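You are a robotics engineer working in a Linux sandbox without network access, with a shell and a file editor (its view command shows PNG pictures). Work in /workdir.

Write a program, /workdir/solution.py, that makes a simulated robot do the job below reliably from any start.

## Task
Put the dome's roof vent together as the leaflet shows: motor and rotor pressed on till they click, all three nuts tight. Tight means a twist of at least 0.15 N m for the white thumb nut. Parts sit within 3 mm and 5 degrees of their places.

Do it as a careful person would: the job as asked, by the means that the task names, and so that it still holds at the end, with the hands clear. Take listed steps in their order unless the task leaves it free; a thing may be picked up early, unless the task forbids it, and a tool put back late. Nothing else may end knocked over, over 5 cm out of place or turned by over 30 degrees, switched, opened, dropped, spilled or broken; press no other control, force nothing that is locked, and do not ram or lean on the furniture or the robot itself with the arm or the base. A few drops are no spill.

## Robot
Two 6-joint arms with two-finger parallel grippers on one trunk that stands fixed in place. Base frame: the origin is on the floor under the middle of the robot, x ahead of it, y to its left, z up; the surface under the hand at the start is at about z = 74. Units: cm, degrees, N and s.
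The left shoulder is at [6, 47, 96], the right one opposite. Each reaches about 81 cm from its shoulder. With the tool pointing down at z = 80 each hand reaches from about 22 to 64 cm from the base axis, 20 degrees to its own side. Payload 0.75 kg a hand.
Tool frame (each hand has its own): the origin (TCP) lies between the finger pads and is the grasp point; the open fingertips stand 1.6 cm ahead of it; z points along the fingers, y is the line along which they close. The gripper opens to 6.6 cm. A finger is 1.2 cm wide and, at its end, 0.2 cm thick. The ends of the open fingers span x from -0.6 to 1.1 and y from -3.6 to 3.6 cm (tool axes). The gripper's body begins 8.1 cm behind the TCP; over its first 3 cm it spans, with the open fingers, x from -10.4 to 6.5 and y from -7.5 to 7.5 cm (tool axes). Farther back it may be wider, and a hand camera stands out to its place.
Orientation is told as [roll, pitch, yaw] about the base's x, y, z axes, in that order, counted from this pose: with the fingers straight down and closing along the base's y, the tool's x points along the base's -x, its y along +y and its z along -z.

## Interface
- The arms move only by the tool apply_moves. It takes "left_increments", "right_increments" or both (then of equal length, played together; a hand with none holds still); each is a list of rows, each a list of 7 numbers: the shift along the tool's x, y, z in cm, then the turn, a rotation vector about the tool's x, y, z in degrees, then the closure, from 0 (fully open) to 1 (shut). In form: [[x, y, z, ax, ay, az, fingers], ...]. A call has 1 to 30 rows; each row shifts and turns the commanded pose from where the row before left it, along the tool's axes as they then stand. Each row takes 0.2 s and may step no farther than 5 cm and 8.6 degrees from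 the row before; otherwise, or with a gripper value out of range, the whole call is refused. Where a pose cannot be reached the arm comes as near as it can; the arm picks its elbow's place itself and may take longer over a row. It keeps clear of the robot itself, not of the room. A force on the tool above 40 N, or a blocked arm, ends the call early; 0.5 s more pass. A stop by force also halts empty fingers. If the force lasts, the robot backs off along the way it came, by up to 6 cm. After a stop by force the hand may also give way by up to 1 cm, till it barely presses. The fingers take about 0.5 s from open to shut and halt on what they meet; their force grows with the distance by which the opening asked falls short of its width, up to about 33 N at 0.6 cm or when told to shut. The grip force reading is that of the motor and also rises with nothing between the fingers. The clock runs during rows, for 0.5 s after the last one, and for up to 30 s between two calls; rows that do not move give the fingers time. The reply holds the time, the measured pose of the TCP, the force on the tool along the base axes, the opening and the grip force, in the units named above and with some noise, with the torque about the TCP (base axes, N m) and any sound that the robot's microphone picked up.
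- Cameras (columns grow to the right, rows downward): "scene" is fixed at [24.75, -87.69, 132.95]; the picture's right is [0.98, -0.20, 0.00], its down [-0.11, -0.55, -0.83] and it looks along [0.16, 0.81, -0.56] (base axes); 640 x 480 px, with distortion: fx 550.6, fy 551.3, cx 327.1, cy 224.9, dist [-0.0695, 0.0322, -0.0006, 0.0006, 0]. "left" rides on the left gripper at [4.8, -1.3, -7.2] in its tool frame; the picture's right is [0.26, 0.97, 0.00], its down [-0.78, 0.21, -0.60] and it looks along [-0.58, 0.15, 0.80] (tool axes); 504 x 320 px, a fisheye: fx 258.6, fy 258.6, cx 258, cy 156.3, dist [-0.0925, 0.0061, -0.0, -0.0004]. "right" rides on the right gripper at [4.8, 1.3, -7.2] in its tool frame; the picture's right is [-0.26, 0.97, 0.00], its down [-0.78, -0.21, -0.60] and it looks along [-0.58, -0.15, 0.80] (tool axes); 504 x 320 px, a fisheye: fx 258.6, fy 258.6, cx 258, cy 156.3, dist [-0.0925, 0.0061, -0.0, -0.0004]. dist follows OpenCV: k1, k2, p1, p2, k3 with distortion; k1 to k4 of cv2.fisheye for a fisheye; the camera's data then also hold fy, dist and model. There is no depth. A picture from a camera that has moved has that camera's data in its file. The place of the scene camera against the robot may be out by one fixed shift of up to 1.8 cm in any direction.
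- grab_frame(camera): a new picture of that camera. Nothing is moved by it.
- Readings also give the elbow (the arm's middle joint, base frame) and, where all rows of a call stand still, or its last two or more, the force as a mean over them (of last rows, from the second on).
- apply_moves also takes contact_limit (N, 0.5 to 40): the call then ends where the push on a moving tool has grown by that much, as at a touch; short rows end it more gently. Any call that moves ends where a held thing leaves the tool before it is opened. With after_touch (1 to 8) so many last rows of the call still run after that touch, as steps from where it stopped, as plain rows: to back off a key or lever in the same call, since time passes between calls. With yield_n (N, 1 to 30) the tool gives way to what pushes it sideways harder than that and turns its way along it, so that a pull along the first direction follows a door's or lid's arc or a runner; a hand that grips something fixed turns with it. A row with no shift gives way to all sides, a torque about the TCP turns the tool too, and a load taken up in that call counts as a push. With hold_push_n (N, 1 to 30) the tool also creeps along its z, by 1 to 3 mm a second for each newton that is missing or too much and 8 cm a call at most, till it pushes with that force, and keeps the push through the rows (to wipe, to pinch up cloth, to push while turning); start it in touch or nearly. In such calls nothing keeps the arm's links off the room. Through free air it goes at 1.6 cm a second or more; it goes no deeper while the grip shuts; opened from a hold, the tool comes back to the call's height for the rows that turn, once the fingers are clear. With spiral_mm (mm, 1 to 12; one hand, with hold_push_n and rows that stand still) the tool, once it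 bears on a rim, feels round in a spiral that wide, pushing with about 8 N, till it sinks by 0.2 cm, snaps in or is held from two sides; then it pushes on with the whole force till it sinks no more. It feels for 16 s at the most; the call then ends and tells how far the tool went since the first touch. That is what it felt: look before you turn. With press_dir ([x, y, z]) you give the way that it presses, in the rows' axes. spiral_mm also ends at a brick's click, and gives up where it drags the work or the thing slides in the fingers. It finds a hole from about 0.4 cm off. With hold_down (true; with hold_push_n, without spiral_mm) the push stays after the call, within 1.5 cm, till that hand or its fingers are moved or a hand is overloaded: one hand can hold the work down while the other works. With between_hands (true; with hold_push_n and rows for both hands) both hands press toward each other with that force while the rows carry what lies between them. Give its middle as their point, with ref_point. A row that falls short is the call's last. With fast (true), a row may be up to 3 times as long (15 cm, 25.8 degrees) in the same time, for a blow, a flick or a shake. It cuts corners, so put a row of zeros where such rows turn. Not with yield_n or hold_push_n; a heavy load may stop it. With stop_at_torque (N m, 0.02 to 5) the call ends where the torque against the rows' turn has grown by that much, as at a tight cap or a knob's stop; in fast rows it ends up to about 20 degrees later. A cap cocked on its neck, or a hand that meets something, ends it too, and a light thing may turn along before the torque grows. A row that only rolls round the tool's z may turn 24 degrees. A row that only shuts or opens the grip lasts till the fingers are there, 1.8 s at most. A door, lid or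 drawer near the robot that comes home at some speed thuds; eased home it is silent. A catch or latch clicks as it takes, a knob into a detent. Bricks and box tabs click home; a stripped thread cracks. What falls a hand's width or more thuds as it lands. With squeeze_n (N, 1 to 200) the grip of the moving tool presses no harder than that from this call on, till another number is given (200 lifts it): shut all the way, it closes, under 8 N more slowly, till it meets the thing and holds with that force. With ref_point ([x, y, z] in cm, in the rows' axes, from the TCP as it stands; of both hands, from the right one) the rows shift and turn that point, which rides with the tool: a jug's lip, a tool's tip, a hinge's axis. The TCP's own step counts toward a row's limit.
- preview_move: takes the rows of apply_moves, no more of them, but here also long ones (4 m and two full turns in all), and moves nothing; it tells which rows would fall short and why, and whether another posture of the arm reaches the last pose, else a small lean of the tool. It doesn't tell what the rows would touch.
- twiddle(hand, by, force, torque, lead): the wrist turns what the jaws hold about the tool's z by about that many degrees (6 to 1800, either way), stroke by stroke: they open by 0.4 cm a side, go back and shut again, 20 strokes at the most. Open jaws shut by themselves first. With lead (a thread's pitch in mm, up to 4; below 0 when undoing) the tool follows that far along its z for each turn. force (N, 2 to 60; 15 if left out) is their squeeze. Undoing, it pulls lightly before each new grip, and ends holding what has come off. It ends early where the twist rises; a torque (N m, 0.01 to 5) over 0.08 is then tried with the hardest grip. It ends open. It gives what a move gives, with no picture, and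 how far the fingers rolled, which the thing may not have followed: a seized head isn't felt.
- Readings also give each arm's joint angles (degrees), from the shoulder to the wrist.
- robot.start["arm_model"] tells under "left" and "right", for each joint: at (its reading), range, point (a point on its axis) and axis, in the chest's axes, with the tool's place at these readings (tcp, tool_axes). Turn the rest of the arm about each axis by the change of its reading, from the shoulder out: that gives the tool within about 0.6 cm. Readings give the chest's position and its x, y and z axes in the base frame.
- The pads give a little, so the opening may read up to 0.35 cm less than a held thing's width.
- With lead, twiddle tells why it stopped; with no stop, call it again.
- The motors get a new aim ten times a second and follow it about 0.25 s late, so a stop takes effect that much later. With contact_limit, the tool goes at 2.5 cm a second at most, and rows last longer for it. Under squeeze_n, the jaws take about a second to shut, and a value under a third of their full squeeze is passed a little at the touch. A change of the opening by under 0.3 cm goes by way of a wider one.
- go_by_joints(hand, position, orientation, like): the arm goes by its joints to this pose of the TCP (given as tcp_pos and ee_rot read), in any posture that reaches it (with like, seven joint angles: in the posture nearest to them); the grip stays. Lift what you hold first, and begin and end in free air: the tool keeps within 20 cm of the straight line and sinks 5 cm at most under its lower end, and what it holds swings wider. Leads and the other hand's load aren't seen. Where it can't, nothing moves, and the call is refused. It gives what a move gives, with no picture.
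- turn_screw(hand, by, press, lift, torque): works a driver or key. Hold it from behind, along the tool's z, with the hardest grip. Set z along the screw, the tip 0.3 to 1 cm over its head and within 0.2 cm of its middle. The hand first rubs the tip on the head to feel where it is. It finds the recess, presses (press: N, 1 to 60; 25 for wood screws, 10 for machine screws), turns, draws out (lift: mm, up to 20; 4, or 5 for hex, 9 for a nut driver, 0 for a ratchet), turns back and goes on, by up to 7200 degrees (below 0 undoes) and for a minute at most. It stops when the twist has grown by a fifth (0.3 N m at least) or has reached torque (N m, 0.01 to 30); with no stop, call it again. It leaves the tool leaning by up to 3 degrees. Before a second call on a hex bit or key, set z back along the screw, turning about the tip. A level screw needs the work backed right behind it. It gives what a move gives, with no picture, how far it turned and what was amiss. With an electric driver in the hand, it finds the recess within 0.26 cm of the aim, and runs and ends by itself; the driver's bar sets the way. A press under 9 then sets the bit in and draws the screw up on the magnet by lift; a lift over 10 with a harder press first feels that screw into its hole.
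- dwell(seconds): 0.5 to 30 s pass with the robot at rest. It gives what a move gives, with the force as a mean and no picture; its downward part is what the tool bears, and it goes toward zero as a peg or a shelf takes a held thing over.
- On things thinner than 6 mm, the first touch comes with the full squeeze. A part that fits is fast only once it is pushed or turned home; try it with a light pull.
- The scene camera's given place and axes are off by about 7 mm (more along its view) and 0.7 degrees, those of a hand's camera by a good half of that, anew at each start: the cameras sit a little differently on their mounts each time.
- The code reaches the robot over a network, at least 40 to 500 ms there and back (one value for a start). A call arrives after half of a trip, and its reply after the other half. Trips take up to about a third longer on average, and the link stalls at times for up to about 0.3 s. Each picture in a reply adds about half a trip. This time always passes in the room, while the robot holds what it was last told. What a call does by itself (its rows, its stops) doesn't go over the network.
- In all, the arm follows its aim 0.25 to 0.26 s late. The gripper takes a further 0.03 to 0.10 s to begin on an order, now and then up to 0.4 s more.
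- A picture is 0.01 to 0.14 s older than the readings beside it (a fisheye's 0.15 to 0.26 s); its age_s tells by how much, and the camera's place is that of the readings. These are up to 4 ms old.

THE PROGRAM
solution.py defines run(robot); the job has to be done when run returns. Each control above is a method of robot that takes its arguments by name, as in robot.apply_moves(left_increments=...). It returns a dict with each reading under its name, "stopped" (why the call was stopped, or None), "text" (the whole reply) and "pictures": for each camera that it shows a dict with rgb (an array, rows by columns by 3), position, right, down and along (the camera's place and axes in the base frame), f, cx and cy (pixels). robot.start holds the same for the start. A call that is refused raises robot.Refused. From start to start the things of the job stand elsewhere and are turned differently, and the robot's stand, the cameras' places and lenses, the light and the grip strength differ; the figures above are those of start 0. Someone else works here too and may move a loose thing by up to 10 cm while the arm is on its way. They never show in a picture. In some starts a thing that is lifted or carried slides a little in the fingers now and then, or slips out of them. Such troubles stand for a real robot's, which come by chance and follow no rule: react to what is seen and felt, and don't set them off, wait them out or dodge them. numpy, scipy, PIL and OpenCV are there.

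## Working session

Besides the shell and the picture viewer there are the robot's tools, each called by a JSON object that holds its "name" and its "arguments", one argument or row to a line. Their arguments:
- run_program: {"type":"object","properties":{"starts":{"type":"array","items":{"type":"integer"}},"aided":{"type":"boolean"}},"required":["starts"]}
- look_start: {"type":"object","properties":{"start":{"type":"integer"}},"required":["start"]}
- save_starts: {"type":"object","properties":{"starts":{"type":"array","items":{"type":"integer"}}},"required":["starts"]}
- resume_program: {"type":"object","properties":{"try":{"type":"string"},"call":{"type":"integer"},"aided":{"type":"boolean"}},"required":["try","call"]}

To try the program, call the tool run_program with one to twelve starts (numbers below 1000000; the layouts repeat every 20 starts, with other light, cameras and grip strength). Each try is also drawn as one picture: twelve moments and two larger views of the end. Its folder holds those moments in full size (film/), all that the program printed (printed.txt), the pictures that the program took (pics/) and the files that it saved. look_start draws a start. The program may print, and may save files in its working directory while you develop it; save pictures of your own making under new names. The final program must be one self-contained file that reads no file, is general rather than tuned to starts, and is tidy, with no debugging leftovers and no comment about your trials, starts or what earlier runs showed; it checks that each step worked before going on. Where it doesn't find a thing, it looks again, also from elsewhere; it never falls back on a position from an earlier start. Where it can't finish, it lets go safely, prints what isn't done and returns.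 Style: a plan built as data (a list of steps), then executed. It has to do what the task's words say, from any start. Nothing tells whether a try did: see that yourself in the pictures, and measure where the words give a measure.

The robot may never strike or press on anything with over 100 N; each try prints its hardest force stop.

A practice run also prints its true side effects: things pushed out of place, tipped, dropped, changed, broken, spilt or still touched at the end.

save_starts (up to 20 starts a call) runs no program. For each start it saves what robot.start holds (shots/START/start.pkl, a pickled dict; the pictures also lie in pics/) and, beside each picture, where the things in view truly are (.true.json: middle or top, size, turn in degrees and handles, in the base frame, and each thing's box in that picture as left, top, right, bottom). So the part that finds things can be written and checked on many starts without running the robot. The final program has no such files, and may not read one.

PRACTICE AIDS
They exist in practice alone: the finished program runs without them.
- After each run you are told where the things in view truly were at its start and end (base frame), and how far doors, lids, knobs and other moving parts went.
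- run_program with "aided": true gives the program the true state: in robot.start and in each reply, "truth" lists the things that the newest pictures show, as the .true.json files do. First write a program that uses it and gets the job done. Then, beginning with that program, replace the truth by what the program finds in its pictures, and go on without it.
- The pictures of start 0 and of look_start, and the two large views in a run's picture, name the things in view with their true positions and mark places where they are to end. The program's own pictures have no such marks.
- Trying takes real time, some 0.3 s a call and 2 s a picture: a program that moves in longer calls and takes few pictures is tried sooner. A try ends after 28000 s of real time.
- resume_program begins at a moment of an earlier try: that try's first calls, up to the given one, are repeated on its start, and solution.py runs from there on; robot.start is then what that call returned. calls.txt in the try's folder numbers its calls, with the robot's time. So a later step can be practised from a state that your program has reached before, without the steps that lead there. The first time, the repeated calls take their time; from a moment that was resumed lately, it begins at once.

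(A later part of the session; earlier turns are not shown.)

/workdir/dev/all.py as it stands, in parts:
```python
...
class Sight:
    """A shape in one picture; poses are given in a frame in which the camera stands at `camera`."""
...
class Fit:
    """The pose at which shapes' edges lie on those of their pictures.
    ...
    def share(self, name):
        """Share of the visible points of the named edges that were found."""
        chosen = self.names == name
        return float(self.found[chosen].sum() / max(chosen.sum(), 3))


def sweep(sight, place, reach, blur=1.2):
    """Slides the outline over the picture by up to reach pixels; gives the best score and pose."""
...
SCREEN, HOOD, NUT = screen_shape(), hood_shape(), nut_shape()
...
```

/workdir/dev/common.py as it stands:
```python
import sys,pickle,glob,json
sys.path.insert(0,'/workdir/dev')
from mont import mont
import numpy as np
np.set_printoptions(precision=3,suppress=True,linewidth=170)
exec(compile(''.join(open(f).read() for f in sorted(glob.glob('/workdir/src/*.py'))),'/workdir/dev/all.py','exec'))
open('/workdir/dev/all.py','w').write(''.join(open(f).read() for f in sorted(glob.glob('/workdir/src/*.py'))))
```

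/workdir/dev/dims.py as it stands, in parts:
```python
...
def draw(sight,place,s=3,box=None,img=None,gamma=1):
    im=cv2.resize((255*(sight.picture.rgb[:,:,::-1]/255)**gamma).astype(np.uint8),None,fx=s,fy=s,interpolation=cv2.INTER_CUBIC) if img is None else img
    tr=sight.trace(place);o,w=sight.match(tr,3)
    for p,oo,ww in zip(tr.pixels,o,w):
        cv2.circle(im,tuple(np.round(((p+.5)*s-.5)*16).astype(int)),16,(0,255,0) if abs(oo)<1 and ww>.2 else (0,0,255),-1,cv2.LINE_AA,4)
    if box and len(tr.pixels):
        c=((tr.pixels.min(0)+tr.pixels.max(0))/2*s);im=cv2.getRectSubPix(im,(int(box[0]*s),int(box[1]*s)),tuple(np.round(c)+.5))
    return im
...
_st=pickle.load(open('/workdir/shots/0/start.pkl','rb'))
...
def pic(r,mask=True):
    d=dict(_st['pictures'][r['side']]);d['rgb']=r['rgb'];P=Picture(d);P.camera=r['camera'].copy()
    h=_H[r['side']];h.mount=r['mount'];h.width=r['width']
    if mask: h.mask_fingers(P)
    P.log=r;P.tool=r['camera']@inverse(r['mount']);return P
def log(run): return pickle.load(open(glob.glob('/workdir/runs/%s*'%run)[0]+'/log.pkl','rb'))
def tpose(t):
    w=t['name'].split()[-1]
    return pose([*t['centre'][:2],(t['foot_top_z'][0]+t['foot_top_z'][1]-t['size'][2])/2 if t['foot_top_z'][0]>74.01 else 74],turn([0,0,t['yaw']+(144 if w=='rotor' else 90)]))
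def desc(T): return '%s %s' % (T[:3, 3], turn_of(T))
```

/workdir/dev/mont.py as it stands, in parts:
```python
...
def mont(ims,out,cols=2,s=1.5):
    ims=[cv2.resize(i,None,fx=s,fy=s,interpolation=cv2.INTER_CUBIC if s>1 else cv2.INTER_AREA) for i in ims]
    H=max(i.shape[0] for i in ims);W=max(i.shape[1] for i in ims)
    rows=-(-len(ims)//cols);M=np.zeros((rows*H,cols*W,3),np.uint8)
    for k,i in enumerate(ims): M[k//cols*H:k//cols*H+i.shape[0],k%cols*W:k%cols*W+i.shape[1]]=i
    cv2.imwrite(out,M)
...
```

```bash
cd /workdir/dev && cat > t8.py <<'EOF'
from dims import *
L=log('013_start1');ims=[]
for i in (4,6):
    P=pic(L[i]);t=[t for t in L[i]['truth'] if 'hood' in t['name']][0];S=Sight(P,HOOD)
    f=Fit([S],sweep(S,tpose(t),24)[1],[1,1,1,5,5,5],(12,9,7,5,4,3,2,2));print(f.score,desc(f.place),[(n,round(f.share(n),2)) for n in ('plate','cell','gap','hole','')])
    ims.append(draw(S,f.place,3.6)[:700])
mont(ims,'/workdir/pics/b.png',1,1)
print({k:v for k,v in _st['pictures']['right'].items() if k!='rgb'}) if 0 else None
import dims;print({k:v for k,v in dims._st['pictures']['right'].items() if k!='rgb'})
EOF
python3 t8.py
```

```text
0.703025254225293 [51.11   5.493 73.975] [ 1.995  1.629 -4.9  ] [('plate', 0.99), ('cell', 0.73), ('gap', 0.54), ('hole', 0.0), ('', 0.33)]
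0.6886594498036168 [51.179  5.622 74.022] [ 1.997  1.512 -5.607] [('plate', 0.99), ('cell', 0.75), ('gap', 0.52), ('hole', 0.0), ('', 0.03)]
{'position': array([ 32.58, -29.82, 111.9 ]), 'right': array([ 0.253,  0.967, -0.009]), 'down': array([ 0.783, -0.199,  0.59 ]), 'along': array([ 0.569, -0.157, -0.807]), 'f': 258.6, 'cx': 258.0, 'cy': 156.3, 'fy': 258.6, 'dist': array([-0.092,  0.006, -0.   , -0.   ]), 'model': 'fisheye', 'age_s': 0.201}
```

View /workdir/pics/b.png

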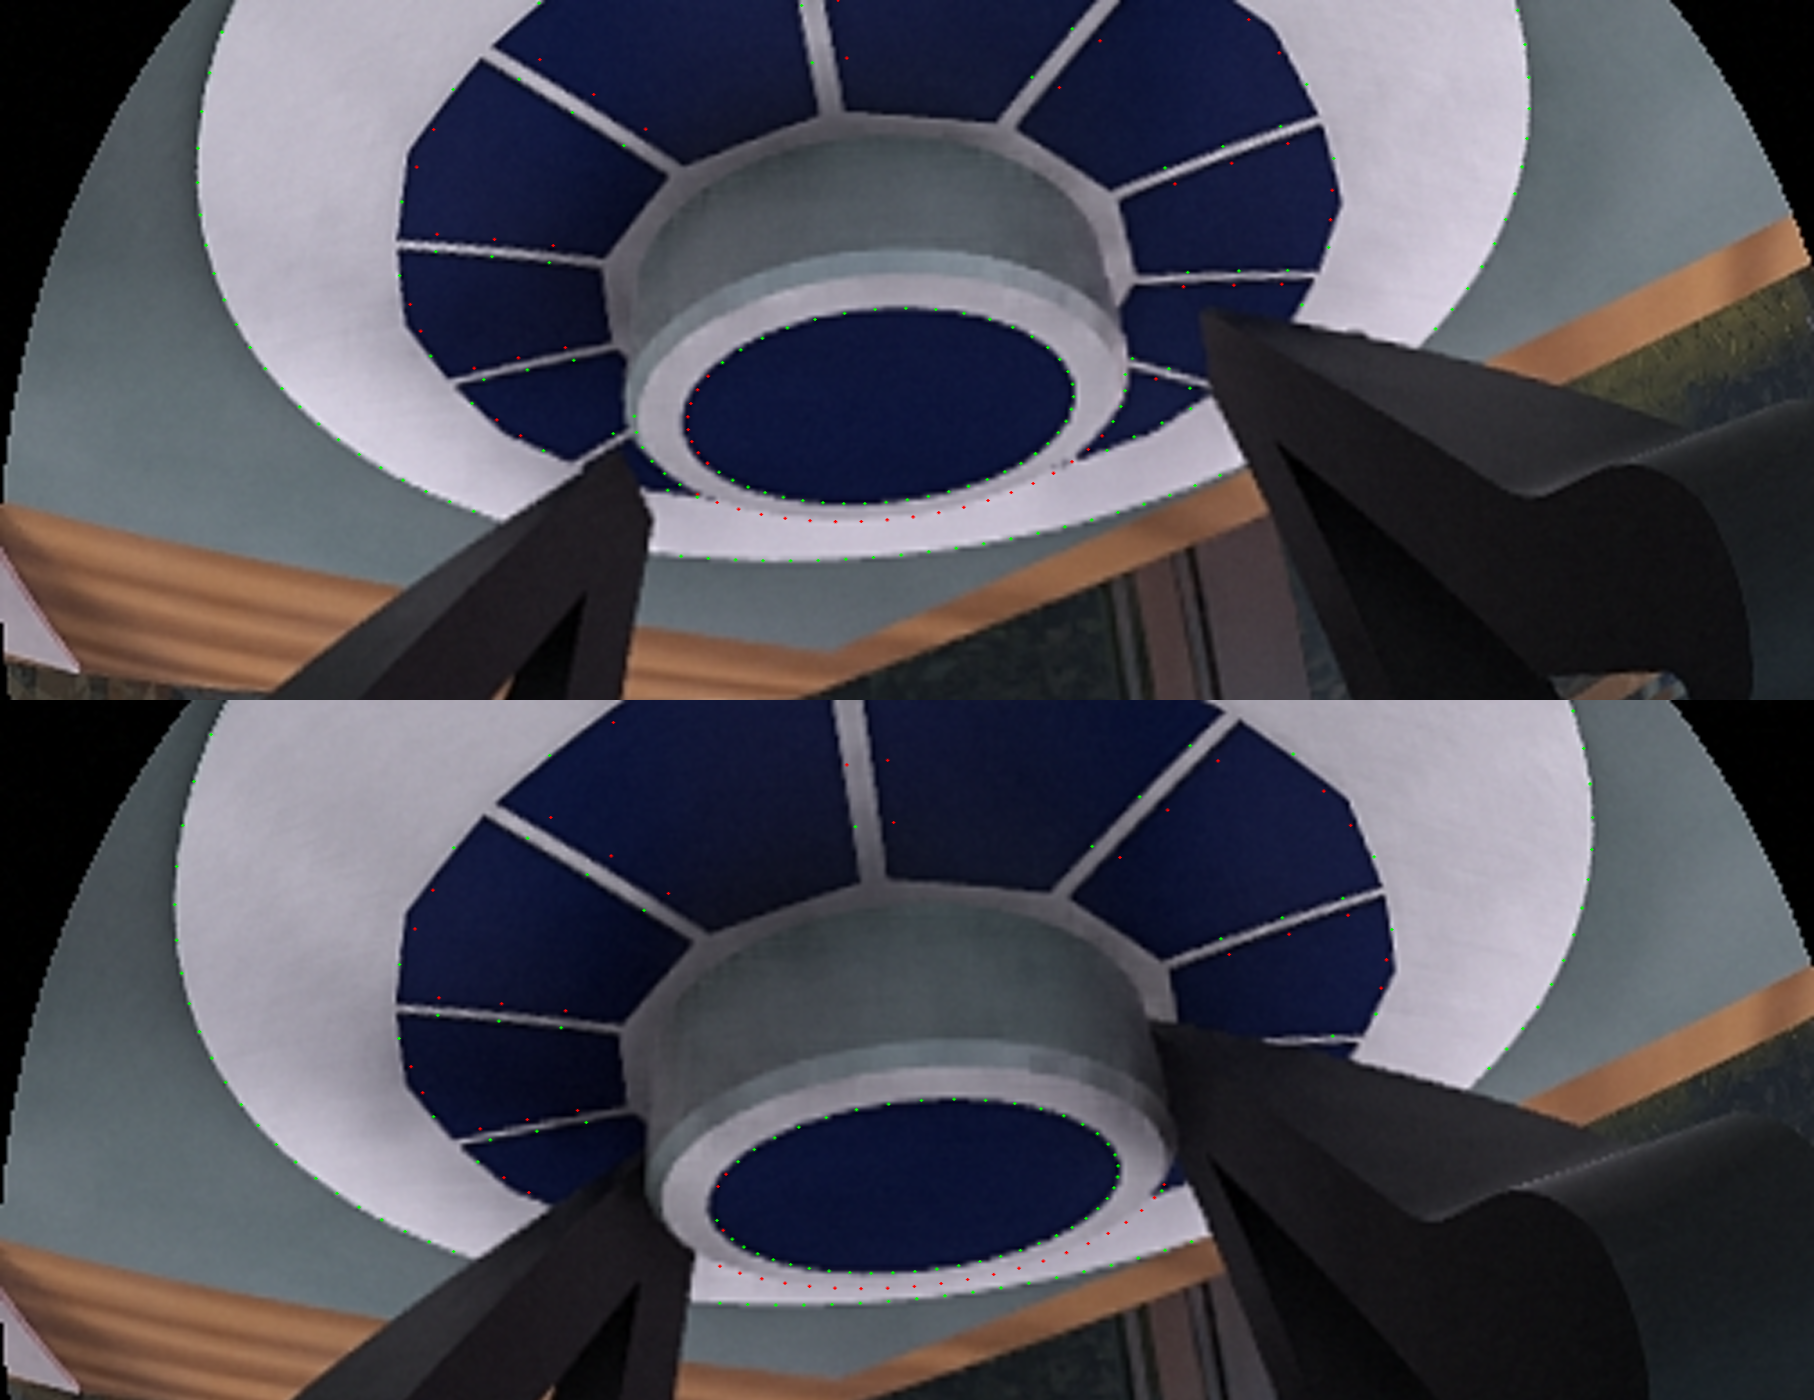

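```bash
cd /workdir; ls; ls src dev runs; wc -l src/*.py dev/*.py
```

```text
dev
pics
runs
shots
solution.py
src
start0
tab.py
dev:
all.py
base0.py
build.py
common.py
dims.pkl
dims.py
g1.py
hplaces.pkl
mont.py
show.py
spy.py
t1.py
t2.py
t3.py
t4.py
t5.py
t6.py
t7.py
t8.py
x1.py
x10.py
x2.py
x3.py
x4.py
x5.py
x6.py
x7.py
x8.py
x9.py
xlib.py

runs:
002_start1
003_start0
004_start0
005_start0
006_start0
007_start0
008_start0
008_start1
009_start0
009_start1
010_start1
011_start1
011_start2
012_start1
013_start1
014_start1
015_start1
016_start0
016_start1
017_start0

src:
a_geometry.py
b_picture.py
c_fit.py
d_parts.py
e_hand.py
    72 src/a_geometry.py
    56 src/b_picture.py
   198 src/c_fit.py
    72 src/d_parts.py
   209 src/e_hand.py
   607 dev/all.py
    44 dev/base0.py
     4 dev/build.py
     7 dev/common.py
    47 dev/dims.py
    97 dev/g1.py
    10 dev/mont.py
    10 dev/show.py
    53 dev/spy.py
    21 dev/t1.py
    32 dev/t2.py
    65 dev/t3.py
    44 dev/t4.py
    67 dev/t5.py
    31 dev/t6.py
    10 dev/t7.py
     9 dev/t8.py
    50 dev/x1.py
    17 dev/x10.py
    20 dev/x2.py
    15 dev/x3.py
    15 dev/x4.py
    22 dev/x5.py
    16 dev/x6.py
    27 dev/x7.py
    25 dev/x8.py
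    49 dev/x9.py
    75 dev/xlib.py
  2096 total
```

```bash
cd /workdir; cat src/a_geometry.py src/b_picture.py src/c_fit.py
```

```text
import cv2
import numpy as np
from scipy.spatial.transform import Rotation

UP = np.array([0.0, 0.0, 1.0])
FINGERS_DOWN = np.diag([-1.0, 1.0, -1.0])


# ---------------------------------------------------------------- geometry

def turn(vector):
    """Rotation matrix of a rotation vector in degrees."""
    return Rotation.from_rotvec(np.radians(np.asarray(vector, float))).as_matrix()


def turn_of(matrix):
    """Rotation vector, in degrees, of a rotation matrix."""
    return Rotation.from_matrix(matrix[:3, :3]).as_rotvec(degrees=True)


def pose(position=(0, 0, 0), rotation=None):
    result = np.eye(4)
    result[:3, 3] = position
    if rotation is not None:
        result[:3, :3] = rotation
    return result


def inverse(frame):
    return pose(-frame[:3, :3].T @ frame[:3, 3], frame[:3, :3].T)


def apply(frame, points):
    return np.asarray(points, float) @ frame[:3, :3].T + frame[:3, 3]


def norm(vectors):
    return np.linalg.norm(vectors, axis=-1)


def unit(vectors):
    return vectors / np.maximum(norm(vectors), 1e-9)[..., None]


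def wrap(angle, period=360.0):
    return (angle + period / 2) % period - period / 2


def bearing(vector):
    return float(np.degrees(np.arctan2(vector[1], vector[0])))


def heading(angle):
    return np.array([np.cos(np.radians(angle)), np.sin(np.radians(angle)), 0.0])


def swing(source, target):
    """The shortest rotation that takes one unit vector to another."""
    axis = np.cross(source, target)
    return turn(unit(axis) * np.degrees(np.arctan2(norm(axis), source @ target)))


def lean_of(frame):
    """Angle between a frame's z axis and the z axis it is given in."""
    return float(np.degrees(np.arccos(np.clip(frame[2, 2], -1, 1))))


def hand_axes(yaw, tilt=0.0):
    """Tool axes with the fingers down, raised by tilt towards the direction yaw."""
    return turn([0, 0, yaw]) @ turn([0, -tilt, 0]) @ FINGERS_DOWN


# ---------------------------------------------------------------- pictures

class Picture:
    """One picture with its lens, its camera's pose and a mask of usable pixels."""

    def __init__(self, data):
        self.rgb = np.asarray(data["rgb"]).astype(np.float32)
        self.smooth = cv2.GaussianBlur(self.rgb, (0, 0), 0.6)
        self.focal = np.array([data["f"], data.get("fy", data["f"])], float)
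        self.middle = np.array([data["cx"], data["cy"]], float)
        self.dist = np.array(data.get("dist", np.zeros(5)), float)
        self.fisheye = data.get("model") == "fisheye"
        axes = np.column_stack([data["right"], data["down"], data["along"]])
        self.camera = pose(data["position"], Rotation.from_matrix(axes).as_matrix())
        rows, columns = np.indices(self.rgb.shape[:2])
        self.usable = np.ones(rows.shape, np.uint8)
        if self.fisheye:
            self.usable[np.hypot(columns - self.middle[0], rows - self.middle[1]) > 0.985 * self.focal[0]] = 0

    def project(self, points):
        """Pixels of points given in the camera's frame."""
        flat, depth, k = points[..., :2], points[..., 2], self.dist
        if self.fisheye:
            radius = np.maximum(norm(flat), 1e-9)
            angle = np.minimum(np.arctan2(radius, depth), 1.6)
            a2 = angle ** 2
            bent = flat * (angle * (1 + a2 * (k[0] + a2 * (k[1] + a2 * (k[2] + a2 * k[3])))) / radius)[..., None]
        else:
            flat = flat / np.maximum(depth, 1e-3)[..., None]
            x, y = flat[..., 0], flat[..., 1]
            r2 = x * x + y * y
            gain = 1 + r2 * (k[0] + r2 * (k[1] + r2 * k[4]))
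            bent = np.stack([x * gain + 2 * k[2] * x * y + k[3] * (r2 + 2 * x * x),
                             y * gain + 2 * k[3] * x * y + k[2] * (r2 + 2 * y * y)], -1)
        return bent * self.focal + self.middle

    def ray(self, pixel):
        """Unit vector, in the camera's frame, through a pixel."""
        matrix = np.array([[self.focal[0], 0, self.middle[0]], [0, self.focal[1], self.middle[1]], [0, 0, 1]])
        undistort = cv2.fisheye.undistortPoints if self.fisheye else cv2.undistortPoints
        flat = undistort(np.array(pixel, float).reshape(1, 1, 2), matrix, self.dist)
        return unit(np.append(flat.ravel(), 1.0))

    def shows(self, pixels):
        return sample(self.usable, pixels, cv2.INTER_NEAREST, cv2.BORDER_CONSTANT) > 0


def sample(image, pixels, mode=cv2.INTER_LINEAR, border=cv2.BORDER_REPLICATE):
    """Values of an image at an array of pixels."""
    flat = pixels.reshape(-1, 2).astype(np.float32)
    padded = np.zeros((len(flat) // 1024 + 1, 1024, 2), np.float32)
    padded.reshape(-1, 2)[:len(flat)] = flat
    values = cv2.remap(image, padded, None, mode, borderMode=border)
    return values.reshape((-1,) + image.shape[2:])[:len(flat)].reshape(pixels.shape[:-1] + image.shape[2:])


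# ---------------------------------------------------------------- outlines and their fit to pictures

class Shape:
    """The edges of a part made of upright round pieces, and the solids that hide them.

    An edge's shade is +1 where it is lighter on its left (inside, for a ring), -1 where
    it is darker there and 0 where that depends on the light.
    """

    def __init__(self):
        self.edges, self.solids = [], []

    def ring(self, radius, z, shade=0, side=0, at=(0, 0), count=48, name=""):
        """A level circle; side +1 keeps the half that faces the camera, -1 the other."""
        angles = (np.arange(count) + 0.5) * 2 * np.pi / count
        outward = np.column_stack([np.cos(angles), np.sin(angles), np.zeros(count)])
        points = outward * radius + [at[0], at[1], z]
        tangents = np.cross(UP, outward)

        def trace(eye):
            facing = np.sum(outward * (eye - points), 1)
            return points, tangents, facing * side >= 0
        self.edges.append((trace, shade, name))
        return self

    def wall(self, radius, low, high, shade=0, at=(0, 0), count=5, name=""):
        """The two upright borders of a cylinder."""
        heights = np.tile(np.linspace(low, high, count), 2)
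        hands = np.repeat([1.0, -1.0], count)

        def trace(eye):
            towards = eye[:2] - at[:2]
            angles = np.arctan2(towards[1], towards[0]) + hands * np.arccos(radius / max(norm(towards), radius))
            points = np.column_stack([at[0] + radius * np.cos(angles), at[1] + radius * np.sin(angles), heights])
            return points, hands[:, None] * UP, np.full(2 * count, norm(towards) > radius + 0.15 * (eye[2] - high))
        self.edges.append((trace, shade, name))
        return self

    def line(self, start, end, shade=0, count=5, name=""):
        start, end = np.array(start, float), np.array(end, float)
        points = start + ((np.arange(count) + 0.5) / count)[:, None] * (end - start)
        tangents = np.tile(unit(end - start), (count, 1))
        self.edges.append((lambda eye: (points, tangents, np.ones(count, bool)), shade, name))
        return self

    def solid(self, inner, outer, low, high, at=(0, 0)):
        self.solids.append((np.array(at[:2], float), inner, outer, low, high))
        return self

    def carrying(self, other, z):
        """A new shape: this one with another standing at height z on its axis."""
        def raised(trace):
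            def moved(eye):
                points, tangents, shown = trace(eye - z * UP)
                return points + z * UP, tangents, shown
            return moved
        both = Shape()
        both.edges = self.edges + [(raised(trace), shade, name) for trace, shade, name in other.edges]
        both.solids = self.solids + [(*solid[:3], solid[3] + z, solid[4] + z) for solid in other.solids]
        return both

    def hides(self, points, eye, margin=-0.04):
        """Which points lie behind the solids, these grown by margin."""
        hidden = np.zeros(len(points), bool)
        way = eye - points
        rise = np.where(np.abs(way[:, 2]) < 1e-6, 1e-6, way[:, 2])
        for at, inner, outer, low, high in self.solids:
            ends = np.sort([(low - margin - points[:, 2]) / rise, (high + margin - points[:, 2]) / rise], 0).clip(0, 1)
            offset = points[:, :2] - at
            closest = (-np.sum(offset * way[:, :2], 1) / np.maximum(np.sum(way[:, :2] ** 2, 1), 1e-9)).clip(*ends)
            least, first, last = (norm(offset + way[:, :2] * part[:, None]) for part in (closest, *ends))
            hidden |= (ends[1] > ends[0]) & (least < outer + margin) & (np.maximum(first, last) > inner - margin)
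        return hidden

    def outline(self, eye):
        """Points, tangents, shades, names and visibility of the edges as seen from eye."""
        traces = [trace(eye) for trace, _, _ in self.edges]
        points, tangents, shown = (np.concatenate(column) for column in zip(*traces))
        sizes = [len(trace[0]) for trace in traces]
        shades = np.repeat([edge[1] for edge in self.edges], sizes)
        names = np.repeat([edge[2] for edge in self.edges], sizes)
        return points, tangents, shades, names, shown & ~self.hides(points, eye)


class Sight:
    """A shape in one picture; poses are given in a frame in which the camera stands at `camera`."""

    def __init__(self, picture, shape, camera=None, covers=()):
        self.picture, self.shape, self.covers = picture, shape, covers
        self.camera = picture.camera if camera is None else camera

    def trace(self, place):
        """The visible edge points of the shape standing at place."""
        to_camera = inverse(self.camera) @ place
        eye = inverse(to_camera)[:3, 3]
        points, tangents, shades, names, shown = self.shape.outline(eye)
        for shape, other in self.covers:
            across = inverse(other) @ place
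            shown &= ~shape.hides(apply(across, points), apply(across, eye), 0.12)
        pixels = self.picture.project(apply(to_camera, points))
        along = unit(self.picture.project(apply(to_camera, points + 0.01 * tangents)) - pixels)
        keep = np.flatnonzero(shown & self.picture.shows(pixels))
        left = np.column_stack([along[:, 1], -along[:, 0]])
        return Trace(to_camera, keep, points[keep], pixels[keep], left[keep], shades[keep], names[keep])

    def match(self, trace, reach):
        """For each traced point, the offset in pixels of the likeliest edge within reach, and its weight."""
        steps = np.arange(-reach - 1, reach + 1.01, 0.5)
        spots = trace.pixels[:, None] + steps[:, None] * trace.left[:, None]
        along = trace.left[:, None, ::-1] * [1, -1]
        values = sum(sample(self.picture.smooth, spots + shift * along) for shift in (-1.0, 0.0, 1.0)) / 3
        slope = values[:, 2:] - values[:, :-2]
        size = edge_size(slope, trace.shades[:, None]) * self.picture.shows(spots[:, 1:-1])
        before, here, after = size[:, :-2], size[:, 1:-1], size[:, 2:]
        contrast = here / (values[:, 2:-2].mean(2) + 25) * ((here >= before) & (here > after))
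        best = np.argmax(np.sqrt(contrast) * np.exp(-0.5 * (steps[2:-2] / (0.7 * reach)) ** 2), 1)
        rows = np.arange(len(best))
        a, b, c = before[rows, best], here[rows, best], after[rows, best]
        offsets = steps[2:-2][best] + np.clip(0.25 * (c - a) / np.maximum(2 * b - a - c, 1e-6), -0.25, 0.25)
        return offsets, np.clip((contrast[rows, best] - 0.015) / 0.06, 0, 1)


class Trace:
    def __init__(self, to_camera, index, points, pixels, left, shades, names):
        self.to_camera, self.index, self.points, self.pixels = to_camera, index, points, pixels
        self.left, self.shades, self.names = left, shades, names


def edge_size(slope, shades):
    """Size of a colour slope, or zero where it runs against the expected shade."""
    return np.sqrt(np.mean(slope ** 2, -1)) * (slope.mean(-1) * shades >= 0)


class Fit:
    """The pose at which shapes' edges lie on those of their pictures.

    spread holds the pose's likely error around `expected` (cm along and degrees about its own
    axes). score is the share of the visible edge points that were found.
    """

    def __init__(self, sights, start, spread, reaches=(6, 4, 3, 2, 2), expected=None):
        self.place = start
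        expected = start if expected is None else expected
        stiffness = 1 / np.asarray(spread, float) ** 2
        for reach in reaches:
            slopes, offsets, weights, _ = self.measure(sights, reach)
            drift = inverse(expected) @ self.place
            drift = np.concatenate([drift[:3, 3], turn_of(drift)])
            step = np.zeros(6)
            for width in np.array([0.8, 0.5, 0.35, 0.3]) * reach:
                trust = weights / (1 + ((offsets - slopes @ step) / width) ** 2) ** 2
                normal = slopes.T @ (slopes * trust[:, None]) + np.diag(stiffness)
                step = np.linalg.solve(normal, slopes.T @ (trust * offsets) - stiffness * drift)
            self.place = self.place @ pose(step[:3], turn(step[3:]))
        _, offsets, weights, self.names = self.measure(sights, 3)
        self.found = np.minimum(2 * weights, 1) * np.exp(-0.5 * (offsets / 0.9) ** 2)
        self.count = len(offsets)
        self.score = float(self.found.sum() / max(self.count, 15))
        self.error = np.sqrt(np.diag(np.linalg.inv(normal)))

    def measure(self, sights, reach):
        columns = []
        for sight in sights:
            trace = sight.trace(self.place)
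            moves = [np.broadcast_to(axis, trace.points.shape) for axis in np.eye(3)]
            moves += [np.radians(np.cross(axis, trace.points)) for axis in np.eye(3)]
            moved = sight.picture.project(apply(trace.to_camera, trace.points + 0.01 * np.array(moves)))
            slopes = np.sum((moved - trace.pixels) * trace.left, 2).T / 0.01
            columns.append((slopes, *sight.match(trace, reach), trace.names))
        return [np.concatenate(column) for column in zip(*columns)]

    def share(self, name):
        """Share of the visible points of the named edges that were found."""
        chosen = self.names == name
        return float(self.found[chosen].sum() / max(chosen.sum(), 3))


def sweep(sight, place, reach, blur=1.2):
    """Slides the outline over the picture by up to reach pixels; gives the best score and pose."""
    trace = sight.trace(place)
    if len(trace.points) < 8:
        return 0.0, place
    thin = slice(None, None, len(trace.points) // 160 + 1)
    steps = np.arange(-reach, reach + 0.1, 2.0)
    shifts = np.stack(np.meshgrid(steps, steps), -1).reshape(-1, 2)
    spots = trace.pixels[thin] + shifts[:, None]
    image = cv2.GaussianBlur(sight.picture.rgb, (0, 0), blur)
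    ahead, behind = (sample(image, spots + way * trace.left[thin]) for way in (1.5, -1.5))
    contrast = edge_size(ahead - behind, trace.shades[thin]) / ((ahead + behind).mean(2) / 2 + 25)
    shown = sight.picture.shows(spots)
    scores = np.sum(np.minimum(contrast / 0.2, 1) * shown, 1) / np.maximum(shown.sum(1), 0.8 * shown.shape[1])
    best = np.argmax(scores)
    middle = trace.pixels.mean(0)
    slide = swing(sight.picture.ray(middle), sight.picture.ray(middle + shifts[best]))
    centre = apply(trace.to_camera, trace.points.mean(0))
    return float(scores[best]), pose(sight.camera[:3, :3] @ (slide @ centre - centre)) @ place
```

```bash
cd /workdir; cat src/d_parts.py src/e_hand.py
```

```text
# ---------------------------------------------------------------- the parts (cm, origin under the middle)

FLANGE_TOP, CUP_FLOOR, CUP_TOP, LEDGE, RIM_TOP, POST_TOP, STUD_TOP = 0.7, 0.8, 1.7, 3.4, 4.2, 6.24, 7.5
MOTOR_TOP, SHAFT_TOP, HUB_TOP, SCREEN_TOP, PLATE_TOP, KNOB_TOP, NUT_TOP = 2.43, 3.5, 1.93, 2.73, 0.38, 2.02, 1.65
STUDS = [6.8 * heading(angle) for angle in (0, 120, 240)]


def housing_shape():
    shape = Shape().ring(8.21, FLANGE_TOP, 1, count=96, name="flange").ring(5.61, LEDGE, 1, side=1)
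    shape.ring(4.757, RIM_TOP, -1, count=72).ring(5.057, RIM_TOP, 1, count=72)
    shape.ring(2.018, CUP_TOP, 1, count=36, name="cup").ring(1.56, CUP_TOP, -1, side=-1, count=24)
    shape.solid(4.79, 5.03, 0, RIM_TOP).solid(4.8, 5.6, LEDGE - 0.3, LEDGE).solid(1.68, 1.95, 0, CUP_TOP)
    for stud in STUDS:
        shape.wall(0.703, 1.2, POST_TOP - 0.5, at=stud, count=10, name="post")
        shape.ring(0.66, POST_TOP, 1, at=stud, count=14, name="post")
        shape.solid(0, 0.68, 0, POST_TOP, stud).solid(0, 0.25, 0, STUD_TOP, stud)
        for side in (1, -1):
            offset = 0.31 * side * np.cross(UP, unit(stud)) + 0.67 * UP
            shape.line(2.3 * unit(stud) + offset, 4.4 * unit(stud) + offset, -side, name="spoke")
    return shape


def motor_shape():
    shape = Shape().ring(1.49, MOTOR_TOP, name="top").ring(1.535, 0, side=1, count=24)
    shape.ring(1.6, 2.02, side=1, name="band").ring(1.6, 1.235, side=1, name="band")
    return shape.wall(1.6, 0.4, 2.0).solid(0, 1.45, 0, MOTOR_TOP).solid(0, 0.17, 0, SHAFT_TOP)


def rotor_shape():
    shape = Shape().ring(1.187, HUB_TOP, count=32, name="hub").solid(0, 1.15, 0, HUB_TOP)
    for angle in range(0, 360, 72):
        root_low, tip_low, tip_high, root_high = np.array(
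            [[2, -1.19, 0.19], [4.067, -1.666, 0.18], [4.067, 1.666, 0.87], [2, 1.19, 0.84]]) @ turn([0, 0, angle]).T
        shape.line(root_low, tip_low).line(tip_low, tip_high, count=7).line(tip_high, root_high)
    return shape


def screen_shape():
    inner, outer, foot = 5.18, 5.557, 0.06
    shape = Shape().ring(outer, SCREEN_TOP, -1, side=-1, count=96).ring(inner, SCREEN_TOP, 1, side=1, count=96)
    shape.ring(outer, foot, -1, side=1, count=96).ring(inner, foot, 1, side=-1, count=96)
    return shape.solid(inner, outer, foot, SCREEN_TOP)


def hood_shape():
    shape = Shape().ring(8.215, PLATE_TOP, 1, count=96, name="plate").ring(2.053, KNOB_TOP, -1, name="cell")
    shape.ring(2.615, KNOB_TOP, 1, side=-1).solid(0, 2.62, 0, KNOB_TOP).solid(0, 8.2, 0, PLATE_TOP)
    for angle in range(0, 360, 30):
        middle, across = 5.477 * heading(angle) + 0.44 * UP, 1.1 * heading(angle + 90)
        shape.line(middle - across, middle + across, -1, count=4, name="cell")
        for side in (1, -1):
            along, offset = heading(angle + 15), 0.147 * side * heading(angle + 105) + 0.44 * UP
            shape.line(3.4 * along + offset, 5.4 * along + offset, -side, count=3, name="gap")
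    for stud in STUDS:
        shape.ring(0.315, PLATE_TOP, -1, at=stud, count=10, name="hole")
    return shape


def nut_shape():
    shape = Shape().ring(1.258, NUT_TOP, 1, name="top").ring(0.319, NUT_TOP, -1, count=16, name="hole")
    return shape.ring(1.258, 0.7, side=1, count=32).solid(0, 1.25, 0.7, NUT_TOP).solid(0, 0.7, 0, 0.7)


HOUSING, MOTOR, ROTOR = housing_shape(), motor_shape(), rotor_shape()
SCREEN, HOOD, NUT = screen_shape(), hood_shape(), nut_shape()
ROTOR_SEAT = 3.3
WITH_MOTOR = HOUSING.carrying(MOTOR, CUP_FLOOR)
WITH_ROTOR = HOUSING.carrying(Shape().solid(0, 4.3, 0.2, 0.8).solid(0, 1.2, 0, HUB_TOP), ROTOR_SEAT)
WITH_SCREEN = WITH_ROTOR.carrying(SCREEN, LEDGE)
WITH_HOOD = WITH_SCREEN.carrying(HOOD, POST_TOP)


# ---------------------------------------------------------------- the hands

TABLE = 74.0
FULL_WIDTH = 6.6
FINGER_TIP = 1.6
WRIST_LENGTH = 20.0
FINGER_HULLS = [  # x, distance outward from the pad, z
    [(-0.12, 0, 1.6), (0.86, 0, 1.6), (0.86, 0.22, 1.6), (-1.3, 0.32, -1.7), (1.51, 0.32, -1.7), (1.51, 1.65, -1.7)],
    [(-1.3, 0.32, -1.7), (1.51, 0.32, -1.7), (1.51, 1.65, -1.7), (-2.3, 0.6, -4.4), (2.05, 0.6, -4.4), (2.05, 2.8, -4.4)],
    [(-2.3, 0.6, -4.4), (2.5, 0.65, -4.4), (2.52, 2.8, -4.25), (3.0, 0.7, -5.3), (3.0, 2.9, -5.3),
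     (-2.9, 0.6, -7.0), (2.0, 0.6, -7.5), (2.0, 4.0, -7.0), (-2.9, 4.0, -7.0)],
]


def fingers_shape(width):
    shape = Shape()
    for side in (1, -1):
        back_root, back_tip, tip_back, tip_front, front_tip, front_root = (
            (x, side * (width / 2 + y), z) for x, y, z in (
                (-2.2, 0.57, -4.17), (-0.18, 0.012, 1.43), (0.1, 0, FINGER_TIP), (0.7, 0, FINGER_TIP),
                (0.89, 0.29, 1.43), (1.505, 1.64, -1.67)))
        shape.line(back_root, back_tip, side, 16).line(tip_back, tip_front, side, 6).line(front_tip, front_root, side, 16)
    return shape


def gap(target, frame):
    """Shift (cm) and turn (degrees) from a frame to a target, along the base's axes."""
    return np.concatenate([target[:3, 3] - frame[:3, 3], turn_of(target[:3, :3] @ frame[:3, :3].T)])


def shifted(frame, shift, spin=(0, 0, 0)):
    """The frame moved along, and turned about, the base's axes."""
    return pose(frame[:3, 3] + shift, turn(spin) @ frame[:3, :3])


class Arm:
    """The kinematics of one arm."""

    def __init__(self, model, chest):
        self.live = [index for index, (low, high) in enumerate(model["range"]) if high > low]
        self.rest = np.array(model["at"])[self.live]
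        self.limits = np.array(model["range"])[self.live]
        self.points = apply(chest, np.array(model["point"])[self.live])
        self.axes = unit(np.array(model["axis"])[self.live] @ chest[:3, :3].T)
        self.home = chest @ pose(model["tcp"], Rotation.from_matrix(np.array(model["tool_axes"]).T).as_matrix())
        self.shoulder = self.points[1]

    def forward(self, joints):
        """The tool's pose and its change per degree of each joint."""
        frame, axes, points = np.eye(4), [], []
        rotations = Rotation.from_rotvec(self.axes * np.radians(joints - self.rest)[:, None]).as_matrix()
        for axis, point, rotation in zip(self.axes, self.points, rotations):
            axes.append(frame[:3, :3] @ axis)
            points.append(apply(frame, point))
            frame = frame @ pose(point - rotation @ point, rotation)
        frame = frame @ self.home
        return frame, np.hstack([np.radians(np.cross(axes, frame[:3, 3] - np.array(points))), axes]).T

    def solve(self, target, joints):
        for _ in range(60):
            frame, jacobian = self.forward(joints)
            step = np.linalg.solve(jacobian.T @ jacobian + 1e-5 * np.eye(6), jacobian.T @ gap(target, frame))
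            joints = joints + step * min(1, 10 / max(np.abs(step).max(), 1e-9))
            if np.abs(step).max() < 1e-3:
                break
        return joints


class Hand:
    """One arm with its gripper and camera.

    Its joints truly stand at their readings plus `bias`, and friction leaves each behind its
    command by `lag[0]` when it turns one way and by `lag[1]` the other way. Both are learnt on the go.
    """

    def __init__(self, robot, side):
        start = robot.start
        self.robot, self.side = robot, side
        self.arm = Arm(start["arm_model"][side], pose(start["chest position"], np.array(start["chest axes"]).T))
        self.bias = np.zeros(6)
        self.bias_spread = np.diag([0.5, 1.0, 1.0, 2.0, 2.0, 0.5]) ** 2
        self.lag = np.array([[-0.2, -1.7, -0.45, -0.3, -0.3, -0.3], [0.2, 0.35, 0.45, 0.3, 0.3, 0.3]])
        self.take(start)
        self.command = self.arm.forward(self.joints)[0]
        self.closure = float(np.clip(1 - self.width / FULL_WIDTH, 0, 1))
        self.mount = inverse(self.command) @ Picture(start["pictures"][side]).camera
        self.sounds = []

    def take(self, reply):
        """Notes the readings of a reply."""
        self.reply = reply
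        axes = Rotation.from_euler("xyz", reply[self.side + "_ee_rot"], degrees=True).as_matrix() @ FINGERS_DOWN
        joints = np.array(reply[self.side + "_joint angles"])[self.arm.live]
        self.joints = self.arm.solve(pose(reply[self.side + "_tcp_pos"], axes), joints)
        self.width = reply[self.side + "_width"]
        self.force = np.array(reply[self.side + "_ft_force"])
        self.torque = np.array(reply[self.side + "_torque"])

    @property
    def tool(self):
        return self.arm.forward(self.joints + self.bias)[0]

    def facing(self, point):
        """The direction in which the arm points when it reaches for a point."""
        return bearing(np.asarray(point)[:2] - self.arm.shoulder[:2])

    def look(self):
        """A new picture from the hand's camera, with the fingers masked."""
        picture = Picture(self.call("grab_frame", camera=self.side)["pictures"][self.side])
        picture.camera = self.tool @ self.mount
        self.mask_fingers(picture)
        return picture

    def mask_fingers(self, picture):
        mask = np.zeros_like(picture.usable)
        for side in (1, -1):
            for hull in FINGER_HULLS:
                corners = (np.array(hull) + [0, self.width / 2, 0]) * [1, side, 1]
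                points = corners + np.linspace(0, 1, 5)[:, None, None, None] * (corners[:, None] - corners)
                pixels = picture.project(apply(inverse(self.mount), points.reshape(-1, 3)))
                cv2.fillConvexPoly(mask, cv2.convexHull(np.round(pixels).astype(np.int32)), 1)
        picture.usable[cv2.dilate(mask, np.ones((7, 7), np.uint8)) > 0] = 0

    def calibrate(self, pictures):
        """Finds how the camera sits on its mount from the outlines of the open fingers."""
        sights = [Sight(Picture(data), fingers_shape(self.width), self.mount) for data in pictures]
        starts = [sweep(sights[-1], pose(depth * self.mount[:3, 2]), 24) for depth in np.arange(-1.2, 1.3, 0.3)]
        fits = [Fit(sights, start, [0.4, 0.4, 0.4, 0.3, 0.3, 0.3], expected=np.eye(4))
                for _, start in sorted(starts, key=lambda found: -found[0])[:3]]
        best = max(fits, key=lambda fit: fit.score)
        if best.score > 0.75:
            self.mount = inverse(best.place) @ self.mount
        return best.score > 0.75

    def call(self, control, **arguments):
        """Runs one of the robot's controls and notes what it read and heard."""
        reply = getattr(self.robot, control)(**arguments)
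        if reply.get("heard"):
            self.sounds.append(str(reply["heard"]))
        if self.side + "_tcp_pos" in reply:
            self.take(reply)
        return reply

    def send(self, commands, **options):
        """Plays commanded poses as rows; tells whether all of them ran."""
        rows = []
        for command in commands:
            origin, way = self.command, gap(command, self.command)
            count = int(max(norm(way[:3]) / 4.5, norm(way[3:]) / 8)) + 1
            for index in range(1, count + 1):
                following = shifted(origin, *np.split(way * index / count, 2))
                step = inverse(self.command) @ following
                rows.append(np.round([*step[:3, 3], *turn_of(step), self.closure], 5).tolist())
                self.command = following
        for first in range(0, len(rows), 30):
            if self.call("apply_moves", **{self.side + "_increments": rows[first:first + 30]}, **options)["stopped"]:
                self.command = self.arm.forward(self.joints)[0]
                return False
        return True

    def follow(self, path, **options):
        """Takes the joints along a path, commanding each ahead of its friction."""
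        commands = []
        for before, after in zip([self.joints] + path, path):
            forward = np.clip((after - before) * len(path) / 0.1 + 0.5, 0, 1)
            commands.append(self.arm.forward(after + self.lag[0] + forward * (self.lag[1] - self.lag[0]))[0])
        if not self.send(commands, **options):
            return False
        short = np.clip(path[-1] - self.joints, -1, 1)
        self.lag = np.sort(self.lag + short * (0.15 + 0.2 * np.array([1 - forward, forward])), 0)
        return True

    def move(self, *targets, step=2.5, **options):
        """Goes in straight lines through the targets, at step cm a row."""
        frame, path = self.tool, [self.joints]
        for target in targets:
            way = gap(target, frame)
            count = int(max(norm(way[:3]) / step, norm(way[3:]) / min(2.5 * step, 6))) + 1
            for index in range(1, count + 1):
                between = shifted(frame, *np.split(way * index / count, 2))
                path.append(self.arm.solve(between, path[-1] + self.bias) - self.bias)
            frame = target
        return self.follow(path[1:], **options)

    def trim(self, target):
        """Takes up a small sideways miss with the wrist alone, which sticks less than the arm."""
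        tool, jacobian = self.arm.forward(self.joints + self.bias)
        slopes, miss = jacobian[[0, 1, 5], 3:] * [[1], [1], [0.1]], gap(target, tool)[[0, 1, 5]] * [1, 1, 0.1]
        change = np.linalg.solve(slopes.T @ slopes + 0.002 * np.eye(3), slopes.T @ miss)
        return self.follow([self.joints + np.concatenate([np.zeros(3), change])])

    def settle(self, target, within=0.06, height=0.15, tries=5):
        """Goes to a pose, and again until the readings agree with it."""
        for _ in range(tries):
            miss = gap(target, self.tool)
            if abs(miss[2]) > height or norm(miss[:2]) > 0.3 or norm(miss[3:]) > 1.2:
                self.move(target, step=1.5)
            elif norm(miss[:2]) > within:
                self.trim(target)
            else:
                return True
        return False

    def grip(self, width, squeeze=200):
        """Opens or shuts the fingers to a width."""
        self.closure = float(np.clip(1 - width / FULL_WIDTH, 0, 1))
        self.send([self.command] * 2, squeeze_n=squeeze)
```

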